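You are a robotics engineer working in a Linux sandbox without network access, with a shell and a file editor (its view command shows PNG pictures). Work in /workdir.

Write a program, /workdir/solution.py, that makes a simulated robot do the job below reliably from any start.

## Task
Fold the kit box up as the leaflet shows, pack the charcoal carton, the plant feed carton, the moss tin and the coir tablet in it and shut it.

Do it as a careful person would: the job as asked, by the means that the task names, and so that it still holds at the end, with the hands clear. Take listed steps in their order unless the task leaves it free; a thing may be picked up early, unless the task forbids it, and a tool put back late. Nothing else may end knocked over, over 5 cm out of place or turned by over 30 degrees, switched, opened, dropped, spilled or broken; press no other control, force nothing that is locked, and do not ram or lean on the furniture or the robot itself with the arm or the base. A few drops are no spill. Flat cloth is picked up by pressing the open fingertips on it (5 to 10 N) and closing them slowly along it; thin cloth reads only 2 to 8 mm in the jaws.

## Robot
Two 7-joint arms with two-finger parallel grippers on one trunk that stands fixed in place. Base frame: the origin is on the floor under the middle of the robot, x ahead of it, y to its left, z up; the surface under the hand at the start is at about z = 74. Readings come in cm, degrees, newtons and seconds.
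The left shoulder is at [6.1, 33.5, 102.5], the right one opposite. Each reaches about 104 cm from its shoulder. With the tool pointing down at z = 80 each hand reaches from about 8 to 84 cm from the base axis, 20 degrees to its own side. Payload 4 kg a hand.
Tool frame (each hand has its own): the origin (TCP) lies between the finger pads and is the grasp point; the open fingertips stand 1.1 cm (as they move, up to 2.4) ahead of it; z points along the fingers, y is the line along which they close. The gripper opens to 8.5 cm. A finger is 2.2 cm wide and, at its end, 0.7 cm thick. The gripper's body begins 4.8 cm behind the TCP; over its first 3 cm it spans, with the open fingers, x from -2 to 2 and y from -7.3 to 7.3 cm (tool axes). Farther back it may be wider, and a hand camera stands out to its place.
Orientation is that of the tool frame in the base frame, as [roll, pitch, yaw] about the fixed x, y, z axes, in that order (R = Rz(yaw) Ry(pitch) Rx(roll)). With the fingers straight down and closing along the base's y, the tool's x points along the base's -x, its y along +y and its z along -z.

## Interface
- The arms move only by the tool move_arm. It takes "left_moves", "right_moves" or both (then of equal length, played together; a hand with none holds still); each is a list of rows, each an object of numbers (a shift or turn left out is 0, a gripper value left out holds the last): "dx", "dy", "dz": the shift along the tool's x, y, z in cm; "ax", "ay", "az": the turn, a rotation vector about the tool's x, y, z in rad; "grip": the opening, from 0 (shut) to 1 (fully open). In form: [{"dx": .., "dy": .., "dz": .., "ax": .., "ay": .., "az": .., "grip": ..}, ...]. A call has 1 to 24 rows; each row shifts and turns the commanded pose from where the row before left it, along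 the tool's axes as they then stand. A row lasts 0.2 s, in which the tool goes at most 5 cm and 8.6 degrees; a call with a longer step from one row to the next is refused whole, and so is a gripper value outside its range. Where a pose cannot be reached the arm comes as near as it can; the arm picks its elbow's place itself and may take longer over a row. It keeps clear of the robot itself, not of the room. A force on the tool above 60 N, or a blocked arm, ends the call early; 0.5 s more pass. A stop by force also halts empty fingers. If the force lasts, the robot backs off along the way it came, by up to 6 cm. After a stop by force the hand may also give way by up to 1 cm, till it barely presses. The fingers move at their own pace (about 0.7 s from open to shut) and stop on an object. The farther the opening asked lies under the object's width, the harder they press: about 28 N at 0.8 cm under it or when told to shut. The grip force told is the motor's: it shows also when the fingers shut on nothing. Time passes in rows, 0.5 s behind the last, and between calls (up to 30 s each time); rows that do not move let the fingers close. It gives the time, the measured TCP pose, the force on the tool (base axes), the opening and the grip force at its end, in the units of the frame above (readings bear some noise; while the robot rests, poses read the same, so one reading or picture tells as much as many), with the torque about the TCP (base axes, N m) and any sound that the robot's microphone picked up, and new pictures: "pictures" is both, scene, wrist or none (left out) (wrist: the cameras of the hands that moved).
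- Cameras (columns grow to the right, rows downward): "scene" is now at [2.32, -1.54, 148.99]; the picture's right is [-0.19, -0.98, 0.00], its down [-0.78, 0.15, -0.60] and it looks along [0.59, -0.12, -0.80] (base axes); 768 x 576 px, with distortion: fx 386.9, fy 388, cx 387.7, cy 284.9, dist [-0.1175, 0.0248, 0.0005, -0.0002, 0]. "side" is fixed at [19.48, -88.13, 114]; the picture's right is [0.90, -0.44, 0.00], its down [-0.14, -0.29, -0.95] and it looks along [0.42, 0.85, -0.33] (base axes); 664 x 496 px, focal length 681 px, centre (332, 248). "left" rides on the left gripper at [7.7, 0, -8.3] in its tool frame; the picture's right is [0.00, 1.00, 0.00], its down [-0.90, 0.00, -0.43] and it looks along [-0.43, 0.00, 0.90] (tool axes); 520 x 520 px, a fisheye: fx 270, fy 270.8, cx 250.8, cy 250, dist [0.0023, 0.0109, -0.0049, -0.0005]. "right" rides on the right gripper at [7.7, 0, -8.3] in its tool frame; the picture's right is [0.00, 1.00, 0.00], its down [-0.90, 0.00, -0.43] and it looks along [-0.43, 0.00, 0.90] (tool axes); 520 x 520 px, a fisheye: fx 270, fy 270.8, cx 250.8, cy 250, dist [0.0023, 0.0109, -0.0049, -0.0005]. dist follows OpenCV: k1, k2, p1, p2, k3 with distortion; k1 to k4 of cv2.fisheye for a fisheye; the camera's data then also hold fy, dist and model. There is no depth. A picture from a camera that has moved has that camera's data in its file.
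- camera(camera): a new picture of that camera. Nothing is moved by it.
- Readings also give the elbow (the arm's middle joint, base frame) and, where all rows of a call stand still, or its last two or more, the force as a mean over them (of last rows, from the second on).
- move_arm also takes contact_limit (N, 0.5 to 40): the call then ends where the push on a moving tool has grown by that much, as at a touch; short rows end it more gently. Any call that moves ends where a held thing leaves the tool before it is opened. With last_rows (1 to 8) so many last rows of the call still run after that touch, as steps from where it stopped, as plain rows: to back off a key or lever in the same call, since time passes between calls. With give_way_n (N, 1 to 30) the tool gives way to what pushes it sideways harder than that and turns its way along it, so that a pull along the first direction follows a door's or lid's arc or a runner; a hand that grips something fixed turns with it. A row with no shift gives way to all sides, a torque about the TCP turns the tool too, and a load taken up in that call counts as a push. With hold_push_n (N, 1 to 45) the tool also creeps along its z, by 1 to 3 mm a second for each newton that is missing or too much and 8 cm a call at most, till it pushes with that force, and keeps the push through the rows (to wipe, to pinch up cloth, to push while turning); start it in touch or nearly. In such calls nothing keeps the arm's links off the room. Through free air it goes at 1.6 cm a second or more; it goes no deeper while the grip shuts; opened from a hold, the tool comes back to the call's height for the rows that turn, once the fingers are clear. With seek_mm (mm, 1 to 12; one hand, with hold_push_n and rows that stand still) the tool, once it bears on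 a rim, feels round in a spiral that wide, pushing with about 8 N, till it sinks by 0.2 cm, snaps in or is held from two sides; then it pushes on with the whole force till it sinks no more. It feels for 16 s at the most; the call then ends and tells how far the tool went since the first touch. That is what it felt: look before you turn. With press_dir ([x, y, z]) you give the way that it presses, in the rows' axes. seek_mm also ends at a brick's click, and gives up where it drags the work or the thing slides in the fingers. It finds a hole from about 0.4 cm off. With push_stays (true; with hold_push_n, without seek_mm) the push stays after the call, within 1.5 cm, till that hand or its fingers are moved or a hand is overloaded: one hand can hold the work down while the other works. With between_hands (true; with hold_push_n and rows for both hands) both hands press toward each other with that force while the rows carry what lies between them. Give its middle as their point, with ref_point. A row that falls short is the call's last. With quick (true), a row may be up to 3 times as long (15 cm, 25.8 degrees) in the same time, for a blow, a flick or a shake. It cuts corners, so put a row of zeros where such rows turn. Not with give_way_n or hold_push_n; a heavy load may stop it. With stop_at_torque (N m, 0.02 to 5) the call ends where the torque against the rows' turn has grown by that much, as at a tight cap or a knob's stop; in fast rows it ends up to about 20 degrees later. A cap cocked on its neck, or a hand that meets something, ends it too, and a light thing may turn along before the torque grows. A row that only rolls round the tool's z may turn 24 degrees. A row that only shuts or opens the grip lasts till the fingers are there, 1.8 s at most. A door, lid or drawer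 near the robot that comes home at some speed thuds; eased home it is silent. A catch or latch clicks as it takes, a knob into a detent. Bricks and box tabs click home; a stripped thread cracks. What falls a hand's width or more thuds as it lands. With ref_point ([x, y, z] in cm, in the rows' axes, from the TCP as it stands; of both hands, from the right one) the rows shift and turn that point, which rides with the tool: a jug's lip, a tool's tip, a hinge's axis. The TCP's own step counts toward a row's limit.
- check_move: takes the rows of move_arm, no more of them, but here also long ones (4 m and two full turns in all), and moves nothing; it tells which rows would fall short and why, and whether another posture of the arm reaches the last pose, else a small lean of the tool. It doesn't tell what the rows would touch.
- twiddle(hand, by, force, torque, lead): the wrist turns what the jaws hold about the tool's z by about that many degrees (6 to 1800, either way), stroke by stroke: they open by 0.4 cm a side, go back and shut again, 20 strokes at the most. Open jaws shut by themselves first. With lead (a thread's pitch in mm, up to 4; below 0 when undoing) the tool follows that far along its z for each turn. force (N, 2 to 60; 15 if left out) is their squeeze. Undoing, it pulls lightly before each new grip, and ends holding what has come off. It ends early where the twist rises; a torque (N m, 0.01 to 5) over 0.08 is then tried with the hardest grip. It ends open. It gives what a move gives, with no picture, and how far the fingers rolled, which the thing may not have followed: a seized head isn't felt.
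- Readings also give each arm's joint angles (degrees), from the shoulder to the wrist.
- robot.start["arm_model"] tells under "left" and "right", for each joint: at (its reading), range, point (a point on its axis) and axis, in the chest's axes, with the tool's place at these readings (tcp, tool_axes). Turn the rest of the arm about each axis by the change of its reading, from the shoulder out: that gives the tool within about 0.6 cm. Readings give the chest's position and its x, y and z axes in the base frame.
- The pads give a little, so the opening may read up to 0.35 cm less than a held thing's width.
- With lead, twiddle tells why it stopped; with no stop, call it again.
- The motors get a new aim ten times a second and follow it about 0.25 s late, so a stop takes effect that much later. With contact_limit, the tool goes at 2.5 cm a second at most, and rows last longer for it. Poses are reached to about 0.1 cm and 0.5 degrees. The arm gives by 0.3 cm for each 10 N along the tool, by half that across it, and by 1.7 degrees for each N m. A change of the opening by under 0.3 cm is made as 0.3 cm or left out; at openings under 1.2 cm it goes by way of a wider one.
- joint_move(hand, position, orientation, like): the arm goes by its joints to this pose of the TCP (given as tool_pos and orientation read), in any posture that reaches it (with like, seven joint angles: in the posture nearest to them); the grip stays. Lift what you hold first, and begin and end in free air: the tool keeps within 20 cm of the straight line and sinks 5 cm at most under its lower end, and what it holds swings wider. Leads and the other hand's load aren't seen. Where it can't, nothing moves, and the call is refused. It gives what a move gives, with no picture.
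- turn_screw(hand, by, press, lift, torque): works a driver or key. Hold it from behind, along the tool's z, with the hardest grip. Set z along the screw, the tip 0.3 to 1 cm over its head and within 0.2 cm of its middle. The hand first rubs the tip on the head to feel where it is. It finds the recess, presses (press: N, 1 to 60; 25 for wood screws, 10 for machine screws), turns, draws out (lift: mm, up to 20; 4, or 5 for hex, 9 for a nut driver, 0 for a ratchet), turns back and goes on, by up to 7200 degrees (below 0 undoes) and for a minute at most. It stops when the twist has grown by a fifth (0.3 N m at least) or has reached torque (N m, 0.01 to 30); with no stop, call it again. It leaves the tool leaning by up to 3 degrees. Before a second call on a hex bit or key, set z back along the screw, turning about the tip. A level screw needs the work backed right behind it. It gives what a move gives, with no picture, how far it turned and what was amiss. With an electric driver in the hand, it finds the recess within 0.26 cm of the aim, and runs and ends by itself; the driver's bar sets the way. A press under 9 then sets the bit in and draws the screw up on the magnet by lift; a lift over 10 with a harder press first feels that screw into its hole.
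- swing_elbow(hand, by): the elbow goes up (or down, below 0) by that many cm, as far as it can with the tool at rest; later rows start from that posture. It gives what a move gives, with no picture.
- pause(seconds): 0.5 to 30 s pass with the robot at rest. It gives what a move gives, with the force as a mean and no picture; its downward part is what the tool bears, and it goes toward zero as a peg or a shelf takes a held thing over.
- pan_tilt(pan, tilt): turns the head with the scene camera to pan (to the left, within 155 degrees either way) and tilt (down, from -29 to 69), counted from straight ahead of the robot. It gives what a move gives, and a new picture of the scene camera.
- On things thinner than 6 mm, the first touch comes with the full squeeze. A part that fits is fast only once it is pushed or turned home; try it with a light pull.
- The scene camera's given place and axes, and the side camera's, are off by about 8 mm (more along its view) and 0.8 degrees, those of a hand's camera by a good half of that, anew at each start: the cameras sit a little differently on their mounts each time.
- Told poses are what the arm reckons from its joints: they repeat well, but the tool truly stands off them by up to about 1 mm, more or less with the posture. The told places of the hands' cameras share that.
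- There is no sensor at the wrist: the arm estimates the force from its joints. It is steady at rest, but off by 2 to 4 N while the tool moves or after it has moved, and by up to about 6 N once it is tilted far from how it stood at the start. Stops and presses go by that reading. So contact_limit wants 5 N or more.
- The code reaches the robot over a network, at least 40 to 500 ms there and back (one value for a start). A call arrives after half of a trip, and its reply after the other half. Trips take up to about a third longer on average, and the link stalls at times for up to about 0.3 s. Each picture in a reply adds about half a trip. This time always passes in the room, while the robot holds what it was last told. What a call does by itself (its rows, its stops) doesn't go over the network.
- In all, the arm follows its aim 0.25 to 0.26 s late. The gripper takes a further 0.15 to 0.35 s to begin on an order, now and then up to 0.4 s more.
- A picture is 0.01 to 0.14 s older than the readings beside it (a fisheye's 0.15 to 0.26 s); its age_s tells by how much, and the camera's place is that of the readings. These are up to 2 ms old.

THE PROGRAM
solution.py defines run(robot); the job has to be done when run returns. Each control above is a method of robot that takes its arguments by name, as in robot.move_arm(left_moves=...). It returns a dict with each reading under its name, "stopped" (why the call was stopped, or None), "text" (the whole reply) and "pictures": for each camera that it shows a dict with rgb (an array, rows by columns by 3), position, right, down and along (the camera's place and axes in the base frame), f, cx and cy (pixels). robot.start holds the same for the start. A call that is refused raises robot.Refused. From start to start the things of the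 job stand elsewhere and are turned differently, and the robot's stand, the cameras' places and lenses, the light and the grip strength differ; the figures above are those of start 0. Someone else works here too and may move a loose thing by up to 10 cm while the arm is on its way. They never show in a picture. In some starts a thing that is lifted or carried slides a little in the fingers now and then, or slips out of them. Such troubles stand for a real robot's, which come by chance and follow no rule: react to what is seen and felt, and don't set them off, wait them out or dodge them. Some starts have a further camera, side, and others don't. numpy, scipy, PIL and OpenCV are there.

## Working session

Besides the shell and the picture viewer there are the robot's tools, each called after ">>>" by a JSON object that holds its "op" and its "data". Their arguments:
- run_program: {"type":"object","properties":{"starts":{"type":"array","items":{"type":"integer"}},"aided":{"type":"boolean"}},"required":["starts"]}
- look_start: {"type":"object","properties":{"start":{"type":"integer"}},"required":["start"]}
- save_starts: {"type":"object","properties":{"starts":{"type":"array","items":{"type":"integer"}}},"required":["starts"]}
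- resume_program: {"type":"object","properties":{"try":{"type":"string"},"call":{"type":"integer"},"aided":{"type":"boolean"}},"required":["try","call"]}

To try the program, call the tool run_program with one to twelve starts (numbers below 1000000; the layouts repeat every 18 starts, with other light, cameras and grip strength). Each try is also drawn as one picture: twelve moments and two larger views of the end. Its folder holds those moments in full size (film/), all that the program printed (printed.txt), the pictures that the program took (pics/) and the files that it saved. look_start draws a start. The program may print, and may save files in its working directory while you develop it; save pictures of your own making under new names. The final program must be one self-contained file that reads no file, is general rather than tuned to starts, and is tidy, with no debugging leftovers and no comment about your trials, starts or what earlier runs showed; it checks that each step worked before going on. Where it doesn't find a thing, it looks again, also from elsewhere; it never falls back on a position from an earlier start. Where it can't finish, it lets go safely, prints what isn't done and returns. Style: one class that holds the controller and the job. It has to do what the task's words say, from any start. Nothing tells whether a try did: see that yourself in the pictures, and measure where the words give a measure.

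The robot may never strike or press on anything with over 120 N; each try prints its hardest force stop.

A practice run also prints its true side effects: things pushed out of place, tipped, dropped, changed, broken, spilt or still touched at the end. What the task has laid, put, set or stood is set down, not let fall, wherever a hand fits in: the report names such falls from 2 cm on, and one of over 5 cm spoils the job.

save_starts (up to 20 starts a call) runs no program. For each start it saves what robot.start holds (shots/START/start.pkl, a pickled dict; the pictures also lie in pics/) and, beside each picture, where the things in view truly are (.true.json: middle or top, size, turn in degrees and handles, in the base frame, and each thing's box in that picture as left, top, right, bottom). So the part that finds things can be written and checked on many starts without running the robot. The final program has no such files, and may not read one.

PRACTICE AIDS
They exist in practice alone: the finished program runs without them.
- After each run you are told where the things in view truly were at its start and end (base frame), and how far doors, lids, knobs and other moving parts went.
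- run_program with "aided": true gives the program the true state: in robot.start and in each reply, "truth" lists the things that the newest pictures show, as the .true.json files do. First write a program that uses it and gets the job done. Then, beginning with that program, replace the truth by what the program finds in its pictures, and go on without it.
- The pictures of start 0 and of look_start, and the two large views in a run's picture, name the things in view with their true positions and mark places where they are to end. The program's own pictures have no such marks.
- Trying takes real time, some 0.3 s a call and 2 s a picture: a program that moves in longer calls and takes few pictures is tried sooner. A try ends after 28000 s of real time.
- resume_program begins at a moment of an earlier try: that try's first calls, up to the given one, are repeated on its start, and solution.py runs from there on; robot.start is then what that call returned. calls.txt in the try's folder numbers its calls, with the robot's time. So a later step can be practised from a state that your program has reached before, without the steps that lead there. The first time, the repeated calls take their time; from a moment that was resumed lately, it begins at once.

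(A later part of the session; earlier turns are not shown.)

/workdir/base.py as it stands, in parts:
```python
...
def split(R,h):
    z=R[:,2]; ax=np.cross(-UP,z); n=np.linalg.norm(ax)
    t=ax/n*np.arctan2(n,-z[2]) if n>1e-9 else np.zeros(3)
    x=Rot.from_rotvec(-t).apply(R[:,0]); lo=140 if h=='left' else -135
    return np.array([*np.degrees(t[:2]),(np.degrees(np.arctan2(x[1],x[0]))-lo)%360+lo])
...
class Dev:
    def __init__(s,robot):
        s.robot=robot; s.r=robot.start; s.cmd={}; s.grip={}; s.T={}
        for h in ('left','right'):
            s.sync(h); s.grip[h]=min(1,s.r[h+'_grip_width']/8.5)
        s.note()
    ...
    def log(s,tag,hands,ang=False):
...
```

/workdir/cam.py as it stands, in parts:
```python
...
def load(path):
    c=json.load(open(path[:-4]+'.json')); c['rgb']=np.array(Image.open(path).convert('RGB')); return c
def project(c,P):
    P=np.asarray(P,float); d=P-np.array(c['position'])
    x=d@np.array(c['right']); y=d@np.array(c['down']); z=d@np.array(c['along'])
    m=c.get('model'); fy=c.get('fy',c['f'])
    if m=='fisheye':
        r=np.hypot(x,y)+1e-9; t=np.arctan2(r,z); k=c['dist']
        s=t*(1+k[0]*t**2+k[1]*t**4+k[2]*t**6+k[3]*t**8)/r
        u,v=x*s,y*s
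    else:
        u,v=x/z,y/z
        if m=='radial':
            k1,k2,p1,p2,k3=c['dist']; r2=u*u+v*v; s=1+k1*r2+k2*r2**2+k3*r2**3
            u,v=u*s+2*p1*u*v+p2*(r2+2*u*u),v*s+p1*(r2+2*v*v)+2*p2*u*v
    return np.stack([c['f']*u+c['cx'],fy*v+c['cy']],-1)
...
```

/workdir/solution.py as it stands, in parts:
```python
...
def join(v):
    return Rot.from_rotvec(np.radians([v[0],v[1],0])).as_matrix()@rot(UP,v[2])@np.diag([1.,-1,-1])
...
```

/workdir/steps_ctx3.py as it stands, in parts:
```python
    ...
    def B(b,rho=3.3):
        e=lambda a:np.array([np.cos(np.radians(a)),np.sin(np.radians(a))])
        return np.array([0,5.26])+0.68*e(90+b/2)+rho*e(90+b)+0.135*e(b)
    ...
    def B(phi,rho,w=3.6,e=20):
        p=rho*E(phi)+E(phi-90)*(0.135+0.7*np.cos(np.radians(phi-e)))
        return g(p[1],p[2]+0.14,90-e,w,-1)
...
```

```bash
cd /workdir
cat > tmp/col.py <<'EOF'
import sys,json,numpy as np,pickle
sys.path.insert(0,'/workdir')
from cam import *
from scipy.spatial.transform import Rotation as Rot
def col(c,P):
    uv=project(c,P); h,w=c['rgb'].shape[:2]; ok=(uv[:,0]>5)&(uv[:,0]<w-5)&(uv[:,1]>5)&(uv[:,1]<h-5)
    uv=uv[ok].astype(int); 
    if len(uv)<3: return None
    return np.median(c['rgb'][uv[:,1],uv[:,0]],0).astype(int)
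rng=np.random.default_rng(0)
for i in range(18):
    T={t['name']:t for t in json.load(open(f'shots/{i}/pics/000_scene.true.json'))['things']}
    b=T['kit box']; B=Rot.from_euler('z',b['yaw'],degrees=True).as_matrix(); o=np.array(b['centre'])
    card=o+np.c_[rng.uniform(-7,7,200),rng.uniform(-7,7,200),np.zeros(200)]@B.T
    tab=o+np.c_[rng.uniform(14.5,17,200),rng.uniform(-10,10,200),np.zeros(200)]@B.T
    s=f'{i:2d} '
    for n in ('scene','left','right'):
        c=load(f'shots/{i}/pics/000_{n}.png'); a,t=col(c,card),col(c,tab)
        s+=f'| {a} {t} {np.round(np.log(a[0]/a[2]),2) if a is not None else 0} {np.round(np.log(t[0]/t[2]),2) if t is not None else 0} '
    print(s)
for k in (0,2,4,6,14):
    b=dict(centre=[50.7,19.9,74.1],yaw=41); B=Rot.from_euler('z',b['yaw'],degrees=True).as_matrix(); o=np.array(b['centre'])
    card=o+np.c_[rng.uniform(-5,5,200),rng.uniform(-5,5,200),np.zeros(200)]@B.T
    print(k,[col(load(f'runs/028_start15/pics/{k:03d}_{n}.png'),card) for n in ('scene','left','right')])
EOF
python3 tmp/col.py
python3 - <<'EOF'
from PIL import Image
o=Image.new('RGB',(1560,1040))
for i,k in enumerate((2,4,6)):
    for j,n in enumerate(('left','right')):
        o.paste(Image.open(f'/workdir/runs/028_start15/pics/{k:03d}_{n}.png'),(520*i,520*j))
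o.save('/workdir/tmp/v.png')
EOF
```

```text
 0 | [146 118  82] [110 102  90] 0.58 0.2 | [167 140 100] [132 126 113] 0.51 0.16 | [166 139  98] [132 125 112] 0.53 0.16 
 1 | [196 169 133] [160 159 154] 0.39 0.04 | [195 170 137] [161 158 156] 0.35 0.03 | [234 205 166] [195 191 184] 0.34 0.06 
 2 | [146 123  92] [113 110 105] 0.46 0.07 | [169 144 108] [125 121 117] 0.45 0.07 | [171 142 103] [135 127 118] 0.51 0.13 
 3 | [205 168 117] [163 151 132] 0.56 0.21 | [214 191 143] [181 176 162] 0.4 0.11 | [222 188 138] [188 175 154] 0.48 0.2 
 4 | [182 154 108] [147 140 123] 0.52 0.18 | [178 146 101] [145 135 117] 0.57 0.21 | [192 160 113] [159 149 132] 0.53 0.19 
 5 | [166 141 105] [132 127 118] 0.46 0.11 | [182 155 116] [149 143 135] 0.45 0.1 | [186 158 118] [151 145 132] 0.46 0.13 
 6 | [146 122  92] [115 108  97] 0.46 0.17 | [139 120  92] [105 102 100] 0.41 0.05 | [178 153 118] [134 131 127] 0.41 0.05 
 7 | [178 155 111] [131 129 117] 0.47 0.11 | [211 179 130] [166 159 143] 0.48 0.15 | [180 161 118] [141 142 130] 0.42 0.08 
 8 | [148 126  98] [107 104 103] 0.41 0.04 | [217 192 154] [163 163 160] 0.34 0.02 | [192 166 134] [149 146 147] 0.36 0.01 
 9 | [160 133  95] [127 120 110] 0.52 0.14 | [246 199 143] [202 184 165] 0.54 0.2 | [195 166 120] [162 156 143] 0.49 0.12 
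10 | [160 132  95] [127 117 106] 0.52 0.18 | [194 161 118] [152 144 133] 0.5 0.13 | [236 193 141] [183 171 157] 0.52 0.15 
11 | [143 121  90] [112 108 102] 0.46 0.09 | [184 158 115] [148 142 129] 0.47 0.14 | [161 135  98] [126 119 110] 0.5 0.14 
12 | [132 105  76] [26 24 22] 0.55 0.17 | [159 128  92] [116 106  96] 0.55 0.19 | [158 127  91] [118 108  99] 0.55 0.18 
13 | [173 142 103] [137 128 117] 0.52 0.16 | [187 154 115] [150 140 129] 0.49 0.15 | [211 173 131] [174 161 151] 0.48 0.14 
14 | [120  98  70] [65 61 56] 0.54 0.15 | [135 112  82] [82 77 71] 0.5 0.14 | [197 163 119] [123 117 108] 0.5 0.13 
15 | [122  95  64] [98 87 76] 0.65 0.25 | [181 149 104] [146 134 121] 0.55 0.19 | [174 137  94] [138 122 105] 0.62 0.27 
16 | [166 135  99] [130 120 111] 0.52 0.16 | [172 145 109] [138 132 124] 0.46 0.11 | [168 144 109] [139 134 126] 0.43 0.1 
17 | [164 141 104] [132 129 121] 0.46 0.09 | [245 212 162] [199 195 184] 0.41 0.08 | [187 161 121] [154 150 139] 0.44 0.1 
0 [array([122,  95,  64]), array([180, 149, 104]), array([174, 137,  94])]
2 [array([107,  83,  57]), array([150, 123,  89]), array([168, 134,  93])]
4 [array([106,  82,  57]), array([164, 136,  98]), array([164, 131,  90])]
6 [array([107,  83,  57]), array([172, 142, 102]), array([169, 134,  93])]
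14 [array([119,  92,  62]), array([46, 41, 35]), array([200, 158, 108])]
```

View /workdir/tmp/v.png

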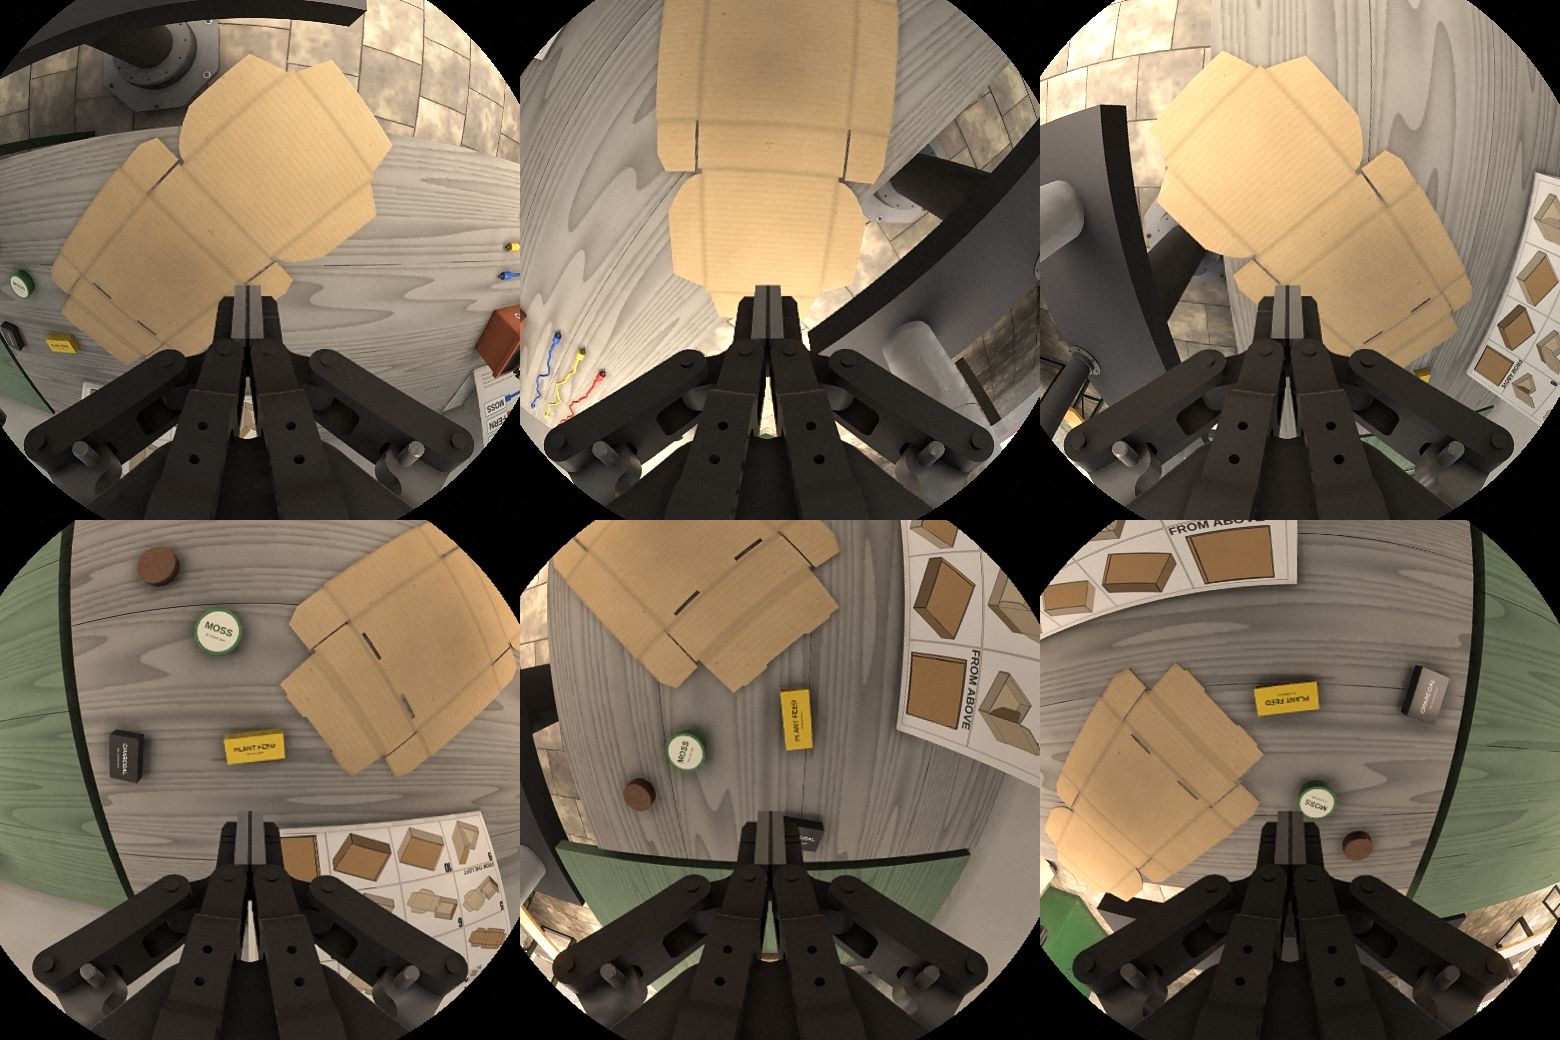

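```bash
mkdir -p /workdir/src && cd /workdir
cat > src/a_head.py <<'EOF'
"""Folds the kit box as its leaflet shows, packs the four things in it and shuts it.

Lengths are in cm, angles in degrees, forces in N. The box frame has its origin on the table
under the middle of the box's floor, u across the box, v toward the lid and z up.
"""
import cv2
import numpy as np
from scipy.spatial.transform import Rotation

HANDS = ('left', 'right')
U, V, UP = np.eye(3)
SHOULDER = {'left': np.array([6.1, 33.5, 102.5]), 'right': np.array([6.1, -33.5, 102.5])}
WRIST_BEHIND_TCP = 31.0
TABLE_HEIGHT = 74.0
BOARD = 0.27
WALL = 5.12
LID = 16.27


def mirrored(half):
    """Completes an outline that is symmetric about u = 0."""
    return half + [(-u, v) for u, v in reversed(half)]


def flat_blank():
    """The panels as they lie flat: parent, a point on the crease, outward direction, outline."""
    panels = {
        'floor': (None, (0, 0), (0, 1), mirrored([(8.14, -8.65), (8.14, 8.65)])),
        'front wall': ('floor', (0, -8.65), (0, -1), mirrored([(8.3, -13.77), (8.3, -8.65)])),
        'wall top': ('front wall', (0, -13.77), (0, -1), mirrored([(8.0, -14.45), (8.0, -13.77)])),
        'inner wall': ('wall top', (0, -14.45), (0, -1), mirrored([(7.75, -19.45), (8.0, -14.45)])),
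        'back wall': ('floor', (0, 8.65), (0, 1), mirrored([(8.3, 8.65), (8.3, 13.78)])),
        'lid': ('back wall', (0, 13.78), (0, 1), mirrored([(7.68, 13.78), (7.68, 30.05)])),
        'flap': ('lid', (0, 30.05), (0, 1), mirrored([(7.3, 30.05), (6.1, 34.5)])),
    }
    side = [(8.14, -8.31), (13.3, -8.31), (13.3, 8.31), (8.14, 8.31)]
    ear = [(8.45, 8.31), (13.15, 8.31), (13.15, 12.2), (12.15, 14.2), (8.45, 14.2)]
    wing = [(7.68, 14.4), (9.4, 14.8), (10.8, 15.8), (11.8, 17.3), (12.1, 19.0), (12.1, 28.0),
            (7.68, 29.4)]
    for name, su in (('near', -1), ('far', 1)):
        panels[name + ' side'] = ('floor', (8.14 * su, 0), (su, 0), [(u * su, v) for u, v in side])
        panels[name + ' wing'] = ('lid', (7.68 * su, 0), (su, 0), [(u * su, v) for u, v in wing])
        for end, sv in (('front', -1), ('back', 1)):
            panels[f'{name} {end} ear'] = (name + ' side', (0, 8.31 * sv), (0, sv),
                                           [(u * su, v * sv) for u, v in ear])
    return panels


def rim(outline, spacing):
    """Points along an outline, with the outward direction at each."""
    corners = np.array([(u, v, 0.0) for u, v in outline])
    points, outward = [], []
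    for a, b in zip(corners, np.roll(corners, -1, axis=0)):
        count = max(1, round(np.linalg.norm(b - a) / spacing))
        normal = unit(np.cross(b - a, UP))
        points += [a + (b - a) * (i + 0.5) / count for i in range(count)]
        outward += [normal * np.sign(normal @ (a - corners.mean(axis=0)))] * count
    return np.array(points), np.array(outward)


def unit(vector):
    return np.asarray(vector, float) / np.linalg.norm(vector)


def rot(axis, degrees):
    return cv2.Rodrigues(unit(axis) * np.radians(degrees))[0]


def polar(radius, degrees):
    return radius * np.array([np.cos(np.radians(degrees)), np.sin(np.radians(degrees))])


def frame(x, z=-UP):
    """A tool orientation whose fingers point along z and whose camera stands toward x."""
    z = unit(z)
    x = unit(x - z * (x @ z))
    return np.column_stack([x, np.cross(z, x), z])


def tip_ahead(width):
    """How far the fingertips stand ahead of the TCP at an opening."""
    return np.sqrt(5.75 ** 2 - (width / 2 - 0.57) ** 2) - 3.3


PANELS = flat_blank()
RIMS = {name: rim(panel[3], 0.7) for name, panel in PANELS.items()}
EOF
cat > src/c_vision.py <<'EOF'

    # ---------------------------------------------------------------- cameras

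    def view(self, name, picture):
        """A picture with its colours balanced on the table and the robot masked out."""
        view = dict(picture, name=name)
        rgb = picture['rgb'].astype(np.float32) / self.white[name]
        view['colour'] = cv2.GaussianBlur(rgb, (0, 0), 0.7)
        red, green, blue = cv2.split(view['colour'])
        view['card'] = (red - blue) / (green + 10) / self.card_tint[name]
        view['clear'] = self.clear_of_robot(view)
        return view

    def camera(self, view, mount=None):
        """The camera's place and axes, corrected for how it sits on its mount."""
        mount = self.mount[view['name']] if mount is None else mount
        axes = np.array([view['right'], view['down'], view['along']], float)
        turn = cv2.Rodrigues(np.radians(mount[3:]))[0]
        return np.array(view['position']) + mount[:3] @ axes, turn @ axes

    def project(self, view, points, mount=None):
        """The pixels at which points show; far outside the picture for those behind the lens."""
        place, axes = self.camera(view, mount)
        x, y, z = np.moveaxis((points - place) @ axes.T, -1, 0)
        side = np.hypot(x, y) + 1e-9
        off_axis = np.arctan2(side, z)
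        k = view.get('dist', np.zeros(5))
        if view.get('model') == 'fisheye':
            scale = off_axis * np.polyval([*k[3::-1], 1], off_axis ** 2) / side
            x, y, limit = x * scale, y * scale, 1.3
        else:
            x, y, limit = x / np.maximum(z, 1e-3), y / np.maximum(z, 1e-3), 1.05
            r2 = x * x + y * y
            scale = np.polyval([k[4], k[1], k[0], 1], r2)
            x, y = (x * scale + 2 * k[2] * x * y + k[3] * (r2 + 2 * x * x),
                    y * scale + 2 * k[3] * x * y + k[2] * (r2 + 2 * y * y))
        pixels = np.stack([view['f'] * x + view['cx'], view.get('fy', view['f']) * y + view['cy']], -1)
        return np.where((off_axis < limit)[..., None], pixels, -2000.0)

    def rays(self, view, pixels):
        """The directions in which pixels look."""
        matrix = np.array([[view['f'], 0, view['cx']], [0, view.get('fy', view['f']), view['cy']],
                           [0, 0, 1.0]])
        lens = cv2.fisheye if view.get('model') == 'fisheye' else cv2
        flat = lens.undistortPoints(pixels.reshape(-1, 1, 2).astype(float), matrix,
                                    np.array(view.get('dist', np.zeros(5)), float))[:, 0]
        rays = np.column_stack([flat, np.ones(len(flat))]) @ self.camera(view)[1]
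        return rays / np.linalg.norm(rays, axis=1, keepdims=True)

    def limbs(self, hand, own_camera):
        """An arm as rods with round ends: (one end, the other, radius)."""
        place, axes = self.measured(hand)
        width = self.reply[hand + '_grip_width']
        rods = [((0, -5.5, -6.5), (0, 5.5, -6.5), 3.0)]
        for side in (-1, 1):
            knuckle = (0, side * (width / 2 + 1.2), tip_ahead(width) - 4.5)
            rods += [((0, side * (width / 2 + 0.4), tip_ahead(width) - 0.7), knuckle, 1.55),
                     (knuckle, (0, side * 6, -5), 1.7)]
        if not own_camera:
            rods += [((0, 0, -11), (8.5, 0, -9.5), 3.0), ((0, 0, -10), (0, 0, -WRIST_BEHIND_TCP), 5.8)]
        rods = [(place + axes @ a, place + axes @ b, radius) for a, b, radius in rods]
        if not own_camera:
            elbow = np.array(self.reply[hand + '_elbow'])
            rods += [(place - WRIST_BEHIND_TCP * axes[:, 2], elbow, 6.5), (elbow, SHOULDER[hand], 7.0)]
        return rods

    def clear_of_robot(self, view):
        """1 where the picture shows the room, 0 on the robot and outside a fisheye's circle."""
        rows, columns = view['rgb'].shape[:2]
        grid = np.stack(np.meshgrid(np.arange(1.5, columns, 4), np.arange(1.5, rows, 4)), -1)
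        place, rays = self.camera(view)[0], self.rays(view, grid)
        clear = np.ones(len(rays), bool)
        for hand in HANDS:
            for a, b, radius in self.limbs(hand, hand == view['name']):
                start = (a - place) - (rays @ (a - place))[:, None] * rays
                run = (b - a) - (rays @ (b - a))[:, None] * rays
                t = np.clip(-(start * run).sum(1) / ((run * run).sum(1) + 1e-9), 0, 1)[:, None]
                ahead = ((a - place + t * (b - a)) * rays).sum(1) > 0
                clear &= ~ahead | (np.linalg.norm(start + t * run, axis=1) > radius)
        clear = clear.reshape(grid.shape[:2])
        if view.get('model') == 'fisheye':
            clear &= np.hypot(grid[..., 0] - view['cx'], grid[..., 1] - view['cy']) < 1.08 * view['f']
            clear &= grid[..., 1] < view['cy'] + 0.35 * view['f']
        return cv2.resize(clear.astype(np.float32), (columns, rows), interpolation=cv2.INTER_NEAREST)

    @staticmethod
    def sample(image, pixels):
        """An image's values at pixels; 0 outside it."""
        count = pixels.size // 2
        flat = np.zeros((count // 1024 * 1024 + 1024, 2), np.float32)
        flat[:count] = pixels.reshape(-1, 2)
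        values = cv2.remap(image, flat.reshape(-1, 1024, 2), None, cv2.INTER_LINEAR)
        return values.reshape(-1, *image.shape[2:])[:count].reshape(*pixels.shape[:-1], *image.shape[2:])

    # ---------------------------------------------------------------- fitting outlines

    def box_slabs(self, state):
        """Each panel as a slab in the base frame: (rim points, outward directions, half thickness)."""
        places, slabs = {}, []
        for name, (parent, crease, outward, _) in PANELS.items():
            if parent is None:
                turn, shift = rot(UP, state['yaw']), np.array([state['x'], state['y'], self.table + BOARD / 2])
            else:
                turn, shift = places[parent]
                fold, pivot = rot(np.cross([*outward, 0], UP), state[name]), np.array([*crease, 0])
                turn, shift = turn @ fold, shift + turn @ (pivot - fold @ pivot)
            places[name] = turn, shift
            slabs.append((RIMS[name][0] @ turn.T + shift, RIMS[name][1] @ turn.T, turn[:, 2] * BOARD / 2))
        return slabs

    def silhouette(self, view, slabs):
        """1 on the pixels that the slabs cover."""
        mask = np.zeros(view['clear'].shape, np.uint8)
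        for points, _, half in slabs:
            for face in self.project(view, np.array([points + half, points - half])):
                face = face[face[:, 0] > -1000]
                if len(face) > 2:
                    cv2.fillPoly(mask, [np.round(face * 8).astype(np.int32)], 1, shift=3)
        return mask

    def match_edges(self, view, slabs, layer, reach):
        """Seeks the edge near each free point of the slabs' outline, within reach (cm).

        Gives the points' numbers and faces, the outline's normals in the picture, the pixels
        at which the edges lie, and which of the points found an edge at all.
        """
        points, outward, half = self.stacked(slabs)
        middle = self.project(view, points)
        along = self.project(view, points + np.cross(outward, half)) - middle
        normal = along[:, ::-1] * [1, -1] / (np.linalg.norm(along, axis=1, keepdims=True) + 1e-9)
        normal *= np.sign(((self.project(view, points + 0.1 * outward) - middle) * normal).sum(1))[:, None]
        face = np.sign(((self.project(view, points + half) - middle) * normal).sum(1))[:, None]
        pixel = self.project(view, points + face * half)
        beside = pixel[:, None] + normal[:, None] * np.array([-3, 2.5, 5])[:, None]
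        covered = self.sample(self.silhouette(view, slabs), beside)
        free = (self.sample(view['clear'], beside).min(1) > 0.99) & (covered[:, 1:].max(1) == 0)
        index = np.flatnonzero(free & (covered[:, 0] > 0))
        pixel, normal = pixel[index], normal[index]
        span = np.maximum(2.5, reach * view['f'] / np.linalg.norm(points[index] - view['position'], axis=1))
        steps = np.arange(-np.ceil(span.max(initial=3)) - 3, np.ceil(span.max(initial=3)) + 3.1, 0.5)
        line = pixel[:, None] + normal[:, None] * steps[:, None]
        profile = sum(self.sample(view[layer], line + normal[:, None, ::-1] * [s, -s]) for s in (-1.2, 0, 1.2)) / 3
        drop = sum(profile[:, 4 - k:-4 - k] - profile[:, 4 + k:len(steps) - 4 + k] for k in (1, 2, 3, 4)) / 4
        steps = steps[4:-4]
        merit = np.minimum(drop, 0.6 + 0.2 * drop) * (1 - 0.4 * (steps / span[:, None]) ** 2)
        peak = (drop >= np.roll(drop, 1, 1)) & (drop >= np.roll(drop, -1, 1)) & (abs(steps) <= span[:, None])
        best = np.argmax(np.where(peak & (self.sample(view['clear'], line[:, 4:-4]) > 0.99), merit, 0), axis=1)
        before, top, after = (drop[np.arange(len(index)), np.clip(best + k, 0, len(steps) - 1)] for k in (-1, 0, 1))
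        offset = steps[best] + 0.25 * (after - before) / (2 * top - before - after + 1e-6)
        return index, face[index], normal, pixel + normal * offset[:, None], (best > 0) & (top > 0.22)

    @staticmethod
    def stacked(slabs):
        return (np.vstack([slab[0] for slab in slabs]), np.vstack([slab[1] for slab in slabs]),
                np.vstack([np.broadcast_to(slab[2], slab[0].shape) for slab in slabs]))

    def fit(self, views, shape, guess, spread, layer, reaches, calibrate=False):
        """Fits a shape's outline to the edges in the views by robust least squares.

        The entries of guess that spread names are free, within about that much; with calibrate the
        cameras' mounts are too. Gives the state and, per view, (points on an edge, points in sight).
        """
        names, state = list(spread), dict(guess)
        cameras = sorted({view['name'] for view in views}) if calibrate else []
        prior = np.array([*spread.values(), *[MOUNT_SPREAD[name] for name in cameras for _ in range(6)]])
        for reach in reaches:
            slabs = shape(state)
            points, _, half = self.stacked(slabs)
            nudged = [self.stacked(shape({**state, name: state[name] + 0.05})) for name in names]
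            system = np.diag(prior ** -2.0)
            pull = -system @ np.array([*[state[name] - guess[name] for name in names],
                                       *[value for name in cameras for value in self.mount[name]]])
            rows, support = [], []
            for view in views:
                index, face, normal, edge, found = self.match_edges(view, slabs, layer, reach)
                spot = points[index] + face * half[index]
                pixel = self.project(view, spot)
                slope = np.zeros((len(index), len(prior)))
                for k, (moved, _, moved_half) in enumerate(nudged):
                    shift = self.project(view, moved[index] + face * moved_half[index]) - pixel
                    slope[:, k] = (shift * normal).sum(1) / 0.05
                for k in range(6 if calibrate else 0):
                    shift = self.project(view, spot, self.mount[view['name']] + 0.05 * np.eye(6)[k]) - pixel
                    slope[:, len(names) + 6 * cameras.index(view['name']) + k] = (shift * normal).sum(1) / 0.05
                miss = ((edge - pixel) * normal).sum(1)
                scale = view['f'] / np.linalg.norm(spot - view['position'], axis=1)
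                noise = 0.8 + 0.08 * scale
                found &= abs(slope).max(1, initial=0) < 500
                rows.append(np.column_stack([slope, miss, 0.4 + 0.3 * reach * scale])[found] / noise[found, None])
                support.append((int((found & (abs(miss) < 0.6 + 0.15 * scale)).sum()), len(index)))
            rows = np.vstack(rows)
            slope, miss, tolerance = rows[:, :-2], rows[:, -2], rows[:, -1]
            step = np.zeros(len(prior))
            for _ in range(4):
                weighted = slope.T / (1 + ((miss - slope @ step) / tolerance) ** 2) ** 1.5
                step = np.linalg.solve(system + weighted @ slope, pull + weighted @ miss)
            state.update({name: state[name] + change for name, change in zip(names, step)})
            for name, change in zip(cameras, step[len(names):].reshape(-1, 6)):
                self.mount[name] = self.mount[name] + change
        return state, np.array(support)

    @staticmethod
    def card_votes(view):
        """+1 on card-coloured pixels, -1 on others, 0 on the robot."""
        card = view['card']
        return np.clip(np.minimum(4 * card - 2.4, 7 - 4 * card), -1, 1) * view['clear']

    def search_box(self, views, xs, ys, yaws):
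        """The place on a grid where the box, folded as it now is, lies most on card colour."""
        points, outward, _ = self.stacked(self.box_slabs({**self.box, 'x': 0, 'y': 0, 'yaw': 0}))
        points = (points - 0.7 * outward)[::5]
        places = np.stack(np.meshgrid(xs, ys, [0]), -1).reshape(-1, 1, 3)
        votes = [cv2.blur(self.card_votes(view), (5, 5)) for view in views]
        scores = np.array([sum(self.sample(vote, self.project(view, places + points @ rot(UP, yaw).T)).sum(1)
                               for view, vote in zip(views, votes)) for yaw in yaws])
        turn, place = np.unravel_index(scores.argmax(), scores.shape)
        return {**self.box, 'x': places[place, 0, 0], 'y': places[place, 0, 1], 'yaw': float(yaws[turn])}
EOF
cat > tmp/voff.py <<'EOF'
import sys,json,pickle,time,glob,os,re,numpy as np,cv2
sys.path.insert(0,'/workdir')
from PIL import Image
src=open('/workdir/src/a_head.py').read()+'''
MOUNT_SPREAD={'left':0.5,'right':0.5,'scene':0.8}
class Job:
    def __init__(self):
        self.mount={n:np.zeros(6) for n in ('left','right','scene')}
        self.white={n:np.ones(3,np.float32) for n in self.mount}; self.card_tint={n:0.33 for n in self.mount}
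        self.table=74.0; self.box={n:0.0 for n in PANELS}
    def measured(self,h):
        return np.array(self.reply[h+'_tool_pos']),Rotation.from_euler('xyz',self.reply[h+'_orientation'],degrees=True).as_matrix()
'''+open('/workdir/src/c_vision.py').read()
exec(src)
EOF
head -c 1500 runs/028_start15/calls.txt; echo; cat runs/028_start15/pics/002_left.json
```

```text
1 2.0 s move_arm
2 2.9 s move_arm
3 7.3 s move_arm
4 8.2 s move_arm
5 12.6 s move_arm
6 13.5 s move_arm
7 16.0 s move_arm
8 17.1 s move_arm
9 18.0 s move_arm
10 21.9 s move_arm
11 22.8 s move_arm
12 24.1 s move_arm
13 25.0 s move_arm

{"position": [31.95, 32.76, 104.17], "right": [0.0017, 1.0, 0.0036], "down": [0.9025, -0.0031, 0.4308], "along": [0.4308, 0.0025, -0.9024], "f": 270.0, "cx": 250.8, "cy": 250.0, "fy": 270.8, "dist": [0.0023, 0.0109, -0.0049, -0.0005], "model": "fisheye", "age_s": 0.203}
```

```bash
cd /workdir && cat > src/b_motion.py <<'EOF'


class KitPacker:
    """The controller and the job. A step that goes wrong raises RuntimeError."""

    def __init__(self, robot):
        self.robot = robot
        self.reply = robot.start
        self.aim, self.roll, self.opening = {}, {}, {}
        for hand, sense in zip(HANDS, (-1, 1)):
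            place, axes = self.measured(hand)
            wrist = self.reply[hand + '_joint angles'][6]
            self.roll[hand] = self.bearing(hand, place, axes) + sense * wrist
            self.opening[hand] = self.width(hand)
            self.settle(hand)
        self.mount = {name: np.zeros(6) for name in MOUNT_SPREAD}
        self.white = {name: np.ones(3, np.float32) for name in MOUNT_SPREAD}
        self.card_tint = {name: 0.33 for name in MOUNT_SPREAD}
        self.table = TABLE_HEIGHT
        self.box = {'x': 0.0, 'y': 0.0, 'yaw': 0.0, **{name: 0.0 for name in CREASES}}
        self.things = {}
        self.done = []

    # ---------------------------------------------------------------- frames and readings

    def axes(self):
        return rot(UP, self.box['yaw'])

    def to_base(self, point):
        return np.array([self.box['x'], self.box['y'], self.table]) + self.axes() @ point

    def to_box(self, point):
        return (point - np.array([self.box['x'], self.box['y'], self.table])) @ self.axes()

    def at(self, point, axes, width=0.0, pad=None):
        """The pose that puts the fingertips at a point of the box frame.

        With pad, a direction, it is the tip of the inner face of the finger on that side.
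        """
        offset = np.array([0, 0, tip_ahead(width)])
        if pad is not None:
            offset[1] = np.sign(axes[:, 1] @ pad) * width / 2
        return self.to_base(point - axes @ offset), self.axes() @ axes

    def touching(self, point, axes):
        """The pose that puts the lowest edge of the shut fingers at a point of the box frame."""
        return self.at(point + (1.1 * abs(axes[2, 0]) + 0.7 * abs(axes[2, 1])) * UP, axes)

    def measured(self, hand):
        axes = Rotation.from_euler('xyz', self.reply[hand + '_orientation'], degrees=True).as_matrix()
        return np.array(self.reply[hand + '_tool_pos']), axes

    def width(self, hand):
        return self.reply[hand + '_grip_width']

    def tip(self, hand, pad=None):
        """Where the fingertips truly are, in the box frame; pad as in at."""
        place, axes = self.measured(hand)
        offset = np.array([0, 0, tip_ahead(self.width(hand))])
        if pad is not None:
            offset[1] = np.sign(axes[:, 1] @ self.axes() @ pad) * self.width(hand) / 2
        return self.to_box(place + axes @ offset)

    def force(self, hand):
        return np.array(self.reply[hand + '_ft_force']) @ self.axes()

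    # ---------------------------------------------------------------- moving

    @staticmethod
    def bearing(hand, place, axes):
        """The direction from the shoulder to the wrist: the middle of the wrist's range of roll."""
        way = place - WRIST_BEHIND_TCP * axes[:, 2] - SHOULDER[hand]
        return np.degrees(np.arctan2(way[1], way[0]))

    @staticmethod
    def stretch(hand, place, axes):
        return np.linalg.norm(place - WRIST_BEHIND_TCP * axes[:, 2] - SHOULDER[hand])

    @staticmethod
    def lean_and_roll(axes, near):
        """Splits an orientation into a lean from the vertical and a roll within half a turn of near."""
        about = np.cross(-UP, axes[:, 2])
        lean = about * np.arctan2(np.linalg.norm(about), -axes[2, 2]) / (np.linalg.norm(about) + 1e-12)
        x = Rotation.from_rotvec(-lean).apply(axes[:, 0])
        roll = (np.degrees(np.arctan2(x[1], x[0])) - near + 180) % 360 - 180 + near
        return np.array([*np.degrees(lean[:2]), roll])

    @staticmethod
    def orientation(turn):
        lean = Rotation.from_rotvec([turn[0], turn[1], 0], degrees=True).as_matrix()
        return lean @ rot(UP, turn[2]) @ frame(U)

    def settle(self, hand):
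        """Takes the measured pose as the commanded one, which removes the servo's error."""
        self.aim[hand] = self.measured(hand)
        self.roll[hand] = self.lean_and_roll(self.aim[hand][1], self.roll[hand])[2]

    def steps(self, ways, pace):
        """Cuts the hands' ways into steps of one row each, in time with one another."""
        now = {hand: np.array([*self.aim[hand][0], *self.lean_and_roll(self.aim[hand][1], self.roll[hand])])
               for hand in ways}
        steps = []
        for i in range(max(map(len, ways.values()))):
            goal = {}
            for hand, way in ways.items():
                place, axes = way[min(i, len(way) - 1)]
                goal[hand] = np.array([*place, *self.lean_and_roll(axes, self.bearing(hand, place, axes))])
            count = 1 + int(max(max(np.linalg.norm(goal[hand][:3] - now[hand][:3]) / pace,
                                    np.linalg.norm(goal[hand][3:] - now[hand][3:]) / 8) for hand in ways))
            steps += [{hand: now[hand] + (goal[hand] - now[hand]) * (k + 1) / count for hand in ways}
                      for k in range(count)]
            now = goal
        return steps

    def row(self, hand, step):
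        place, axes = self.aim[hand]
        self.aim[hand], self.roll[hand] = (step[:3], self.orientation(step[3:])), step[5]
        shift = (step[:3] - place) @ axes
        turn = Rotation.from_matrix(axes.T @ self.aim[hand][1]).as_rotvec()
        return dict(zip(('dx', 'dy', 'dz', 'ax', 'ay', 'az'), map(float, [*shift, *turn])),
                    grip=float(min(1, self.opening[hand] / 8.5)))

    def move(self, ways, pace=2.0, pictures='none', **options):
        """Moves hands through their lists of poses at pace cm a row; gives why it stopped, if it did.

        A stop for a thing that left the fingers is passed over; an overload or a pose out of reach
        ends the step.
        """
        steps, restarts = self.steps(ways, pace), 0
        while steps:
            batch, steps = steps[:24], steps[24:]
            moves = {hand + '_moves': [self.row(hand, step[hand]) for step in batch] for hand in ways}
            self.reply = self.robot.move_arm(**moves, pictures='none' if steps else pictures, **options)
            stop = self.reply['stopped']
            short = 'out of reach' in self.reply['text'] and any(
                np.linalg.norm(self.measured(hand)[0] - self.aim[hand][0]) > 1.5
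                or np.trace(self.measured(hand)[1].T @ self.aim[hand][1]) < 2.985 for hand in ways)
            if not stop and not short:
                continue
            for hand in ways:
                self.settle(hand)
            if stop and 'left the tool' in stop and restarts < 4:
                done = re.search(r'row (\d+)', stop)
                rest = batch[int(done.group(1)) - 1 if done else -1:] + steps
                steps = self.steps({hand: [(step[hand][:3], self.orientation(step[hand][3:])) for step in rest]
                                    for hand in ways}, pace)
                restarts += 1
            elif stop and 'contact_limit' in options:
                return stop
            else:
                raise RuntimeError(stop or 'a pose is out of reach')
        return None

    def go(self, hand, way, width=None, **options):
        """Moves one hand through poses; the fingers go to width on the way."""
        if width is not None:
            self.opening[hand] = width
        return self.move({hand: way}, **options)

    def fly(self, hand, way, width=None):
        """A quick move through free air that ends with the servo's error taken out."""
        self.go(hand, way, width, pace=4.5)
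        self.settle(hand)

    def jaws(self, hand, width):
        """Opens or shuts the fingers where they are and gives the opening they come to."""
        self.go(hand, [self.aim[hand]] * 4, width)
        return self.width(hand)

    def shifted(self, hand, shift):
        return self.aim[hand][0] + shift, self.aim[hand][1]

    def press(self, hand, way, force, direction, **options):
        """Moves through poses while pushing along a direction of the base frame."""
        self.go(hand, way, hold_push_n=force, press_dir=(unit(direction) @ self.aim[hand][1]).tolist(), **options)

    def lean_on(self, hand, force):
        """Presses down and keeps pressing; the push is slanted so that no side force is left."""
        inward = unit((SHOULDER[hand] - self.aim[hand][0]) * [1, 1, 0])
        self.press(hand, [self.aim[hand]] * 6, force, 0.35 * inward - UP, push_stays=True)
        self.settle(hand)

    def wait(self, seconds):
        self.reply = self.robot.pause(seconds=seconds)

    def within_reach(self, hand, place, axes):
        """The pose, drawn level toward the shoulder as far as the arm needs."""
        inward = unit((SHOULDER[hand] - place) * [1, 1, 0])
        while self.stretch(hand, place, axes) > REACH - 2:
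            place = place + inward
        return place, axes

    def over(self, hand, spot, roll, height=22.0):
        """The pose from which a hand's camera looks down on a spot (x, y)."""
        x = rot(UP, roll) @ U
        return self.within_reach(hand, np.array([spot[0], spot[1], self.table + height]) - 6 * x, frame(x))

    def photograph(self, hands=HANDS):
        """New views from the hands' cameras and the head's, taken at rest."""
        self.move({hand: [self.aim[hand]] for hand in hands}, pictures='both')
        return [self.view(name, picture) for name, picture in self.reply['pictures'].items()
                if name in self.mount]
EOF
sed -i 's/^import cv2$/import re\n\nimport cv2/' src/a_head.py
sed -i "s/^TABLE_HEIGHT = 74.0/REACH = 72.0\nMOUNT_SPREAD = {'left': 0.5, 'right': 0.5, 'scene': 0.8}\nTABLE_HEIGHT = 74.0/" src/a_head.py
cat >> src/a_head.py <<'EOF'
CREASES = [name for name in PANELS if name != 'floor']
EOF
cat > src/dev.py <<'EOF'


# ======================= DEV ONLY =======================
import pickle, sys, time as _time, traceback
LOG = open('log.txt', 'w')
def say(*a): print(*a, file=LOG, flush=True)
TRUE = {'kit box left side': 'near side', 'kit box right side': 'far side', 'kit box front wall': 'front wall', 'kit box back wall': 'back wall',
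        'kit box left back ear': 'near back ear', 'kit box left front ear': 'near front ear', 'kit box right back ear': 'far back ear',
        'kit box right front ear': 'far front ear', 'kit box wall top': 'wall top', 'kit box inner wall': 'inner wall', 'kit box lid': 'lid',
        'kit box left lid wing': 'near wing', 'kit box right lid wing': 'far wing', 'kit box lid flap': 'flap'}
def short(n): return ''.join(w[0] for w in n.split()).upper() if ' ' in n else n.upper()
def truth_of(r):
    t = {}
    for e in r.get('truth') or []:
        if e['name'] in TRUE: t[TRUE[e['name']]] = e['now']
        elif e['name'] == 'kit box': t.update(x=e['centre'][0], y=e['centre'][1], yaw=e['yaw'], tilt=e['tilt'])
        elif 'centre' in e: t[e['name']] = (*e['centre'], e.get('yaw'), e.get('tilt'))
    return t
class Spy:
    def __init__(s, robot):
        s.robot = robot; s.start = robot.start; s.Refused = robot.Refused; s.n = 0; s.job = None; s.keys = robot.start['text']
        s.save(robot.start)
    def save(s, r):
        d = {k: v for k, v in r.items() if k != 'pictures'}
        d['pictures'] = {n: {**p, 'rgb': cv2.imencode('.png', np.ascontiguousarray(p['rgb']))[1]} for n, p in r['pictures'].items() if n != 'side'}
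        if s.job: d['job'] = {k: v for k, v in vars(s.job).items() if k in KEEP}
        pickle.dump(d, open(f'look_{s.n:04d}.pkl', 'wb'))
    def __getattr__(s, name):
        def call(**kw):
            r = getattr(s.robot, name)(**kw); s.n += 1; j = s.job
            if r.get('pictures'): s.save(r)
            f = sys._getframe(1); chain = []
            while f and len(chain) < 2:
                if f.f_code.co_name not in ('move', 'go', 'fly', 'press', 'wrapped', '<lambda>', 'attempt'): chain.append(f'{f.f_code.co_name}:{f.f_lineno}')
                f = f.f_back
            t = f"#{s.n} {r['time']:.0f}s {'<'.join(chain)}"
            if j is not None and name != 'check_move':
                old = j.reply; j.reply = r
                for h in HANDS:
                    if h + '_moves' in kw:
                        e = np.linalg.norm(j.measured(h)[0] - j.aim[h][0])
                        t += f" {h[0].upper()}{np.round(j.tip(h), 2).tolist()} w{j.width(h):.1f} e{e:.2f} j6={r[h + '_joint angles'][5]:.0f}"
                    t += f" F{h[0]}{np.round(j.force(h)).astype(int).tolist()}"
                j.reply = old
            if r['stopped']: t += ' STOP ' + str(r['stopped'])[:300] + str([r[h + '_joint angles'] for h in HANDS])
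            for l in r['text'].split('\n'):
                k = l.split(':')[0]
                if k not in s.keys and 'joints allow' not in k and 'mean force' not in k and 'still pressing' not in k and l != r['stopped']: t += ' | ' + l[:250]
            say(t.replace(', ', ','))
            tr = truth_of(r)
            if tr: say('      true', fmt(tr))
            return r
        return call
KEEP = ('mount', 'white', 'card_tint', 'table', 'box', 'things', 'done', 'edge', 'free', 'opening', 'held')
def fmt(b):
    return (f"({b['x']:.2f},{b['y']:.2f},{b['yaw']:.1f})" if 'x' in b else '') + (f" tilt{b['tilt']}" if b.get('tilt') else '') + ' ' + ' '.join(f"{short(n)}={b[n]:.0f}" for n in sorted(CREASES) if n in b and abs(b[n]) > 1.5)
def start_job(robot):
    spy = Spy(robot); j = KitPacker(spy); spy.job = j
    return j
EOF
cat > e6.py <<'EOF'
def run(robot):
    j=start_job(robot); t=truth_of(robot.start); j.box.update({k:t[k] for k in ('x','y','yaw')})
    j.opening={h:0.0 for h in HANDS}
    L=j.to_base([0,14,0]); R=np.array([t['x'],t['y']-22])
    for k in (90,0):
        j.move({'left':[j.over('left',L,np.sign(j.roll['left'])*k)],'right':[j.over('right',R,np.sign(j.roll['right'])*k)]},pace=4.5)
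        j.photograph()
    for it in range(2):
        t=truth_of(j.reply); j.box.update({k:t[k] for k in ('x','y','yaw')})
        a=dict(j.box)
        if it==0: goal=np.array([a['x']+2,a['y']+5,0]); su=1 if a['yaw']>=0 else -1
        else: goal=np.array([a['x']-1,a['y']+6,0])
        HR=rot(U,25)@frame(U); HL=rot(U,-15)@frame(U)
        def P(s,z):
            j.box.update({k:a[k]+s*(g-a[k]) for k,g in zip(('x','y','yaw'),goal)})
            return j.touching(np.array([10.8*su,11,z]),HL),j.touching(np.array([-10.8*su,-11,z]),HR)
        def M(ps,**kw): j.move({'left':[p[0] for p in ps],'right':[p[1] for p in ps]},**kw)
        M([P(0,8)],pace=4.5); j.settle('left'); j.settle('right'); M([P(0,1),P(0,-0.4)])
        M([P(s,-0.4) for s in np.linspace(0,1,16)]); M([P(1,4)])
        j.move({'left':[j.over('left',j.to_base([0,16,0]),0)],'right':[j.over('right',j.to_base([0,-14,0]),0)]},pace=4.5)
        j.photograph(); say('wanted',goal)
EOF
cat > build <<'EOF'
#!/bin/bash
# build [experiment.py] : job.py = tidy program ; solution.py = job.py (+ dev + experiment)
cd /workdir; cat $(ls src/[a-z]_*.py) > job.py
if [ -n "$1" ]; then cat job.py src/dev.py $1 > solution.py; else cp job.py solution.py; fi
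python3 -m py_compile solution.py
EOF
chmod +x build; ./build e6.py
```

```text
(no output)
```

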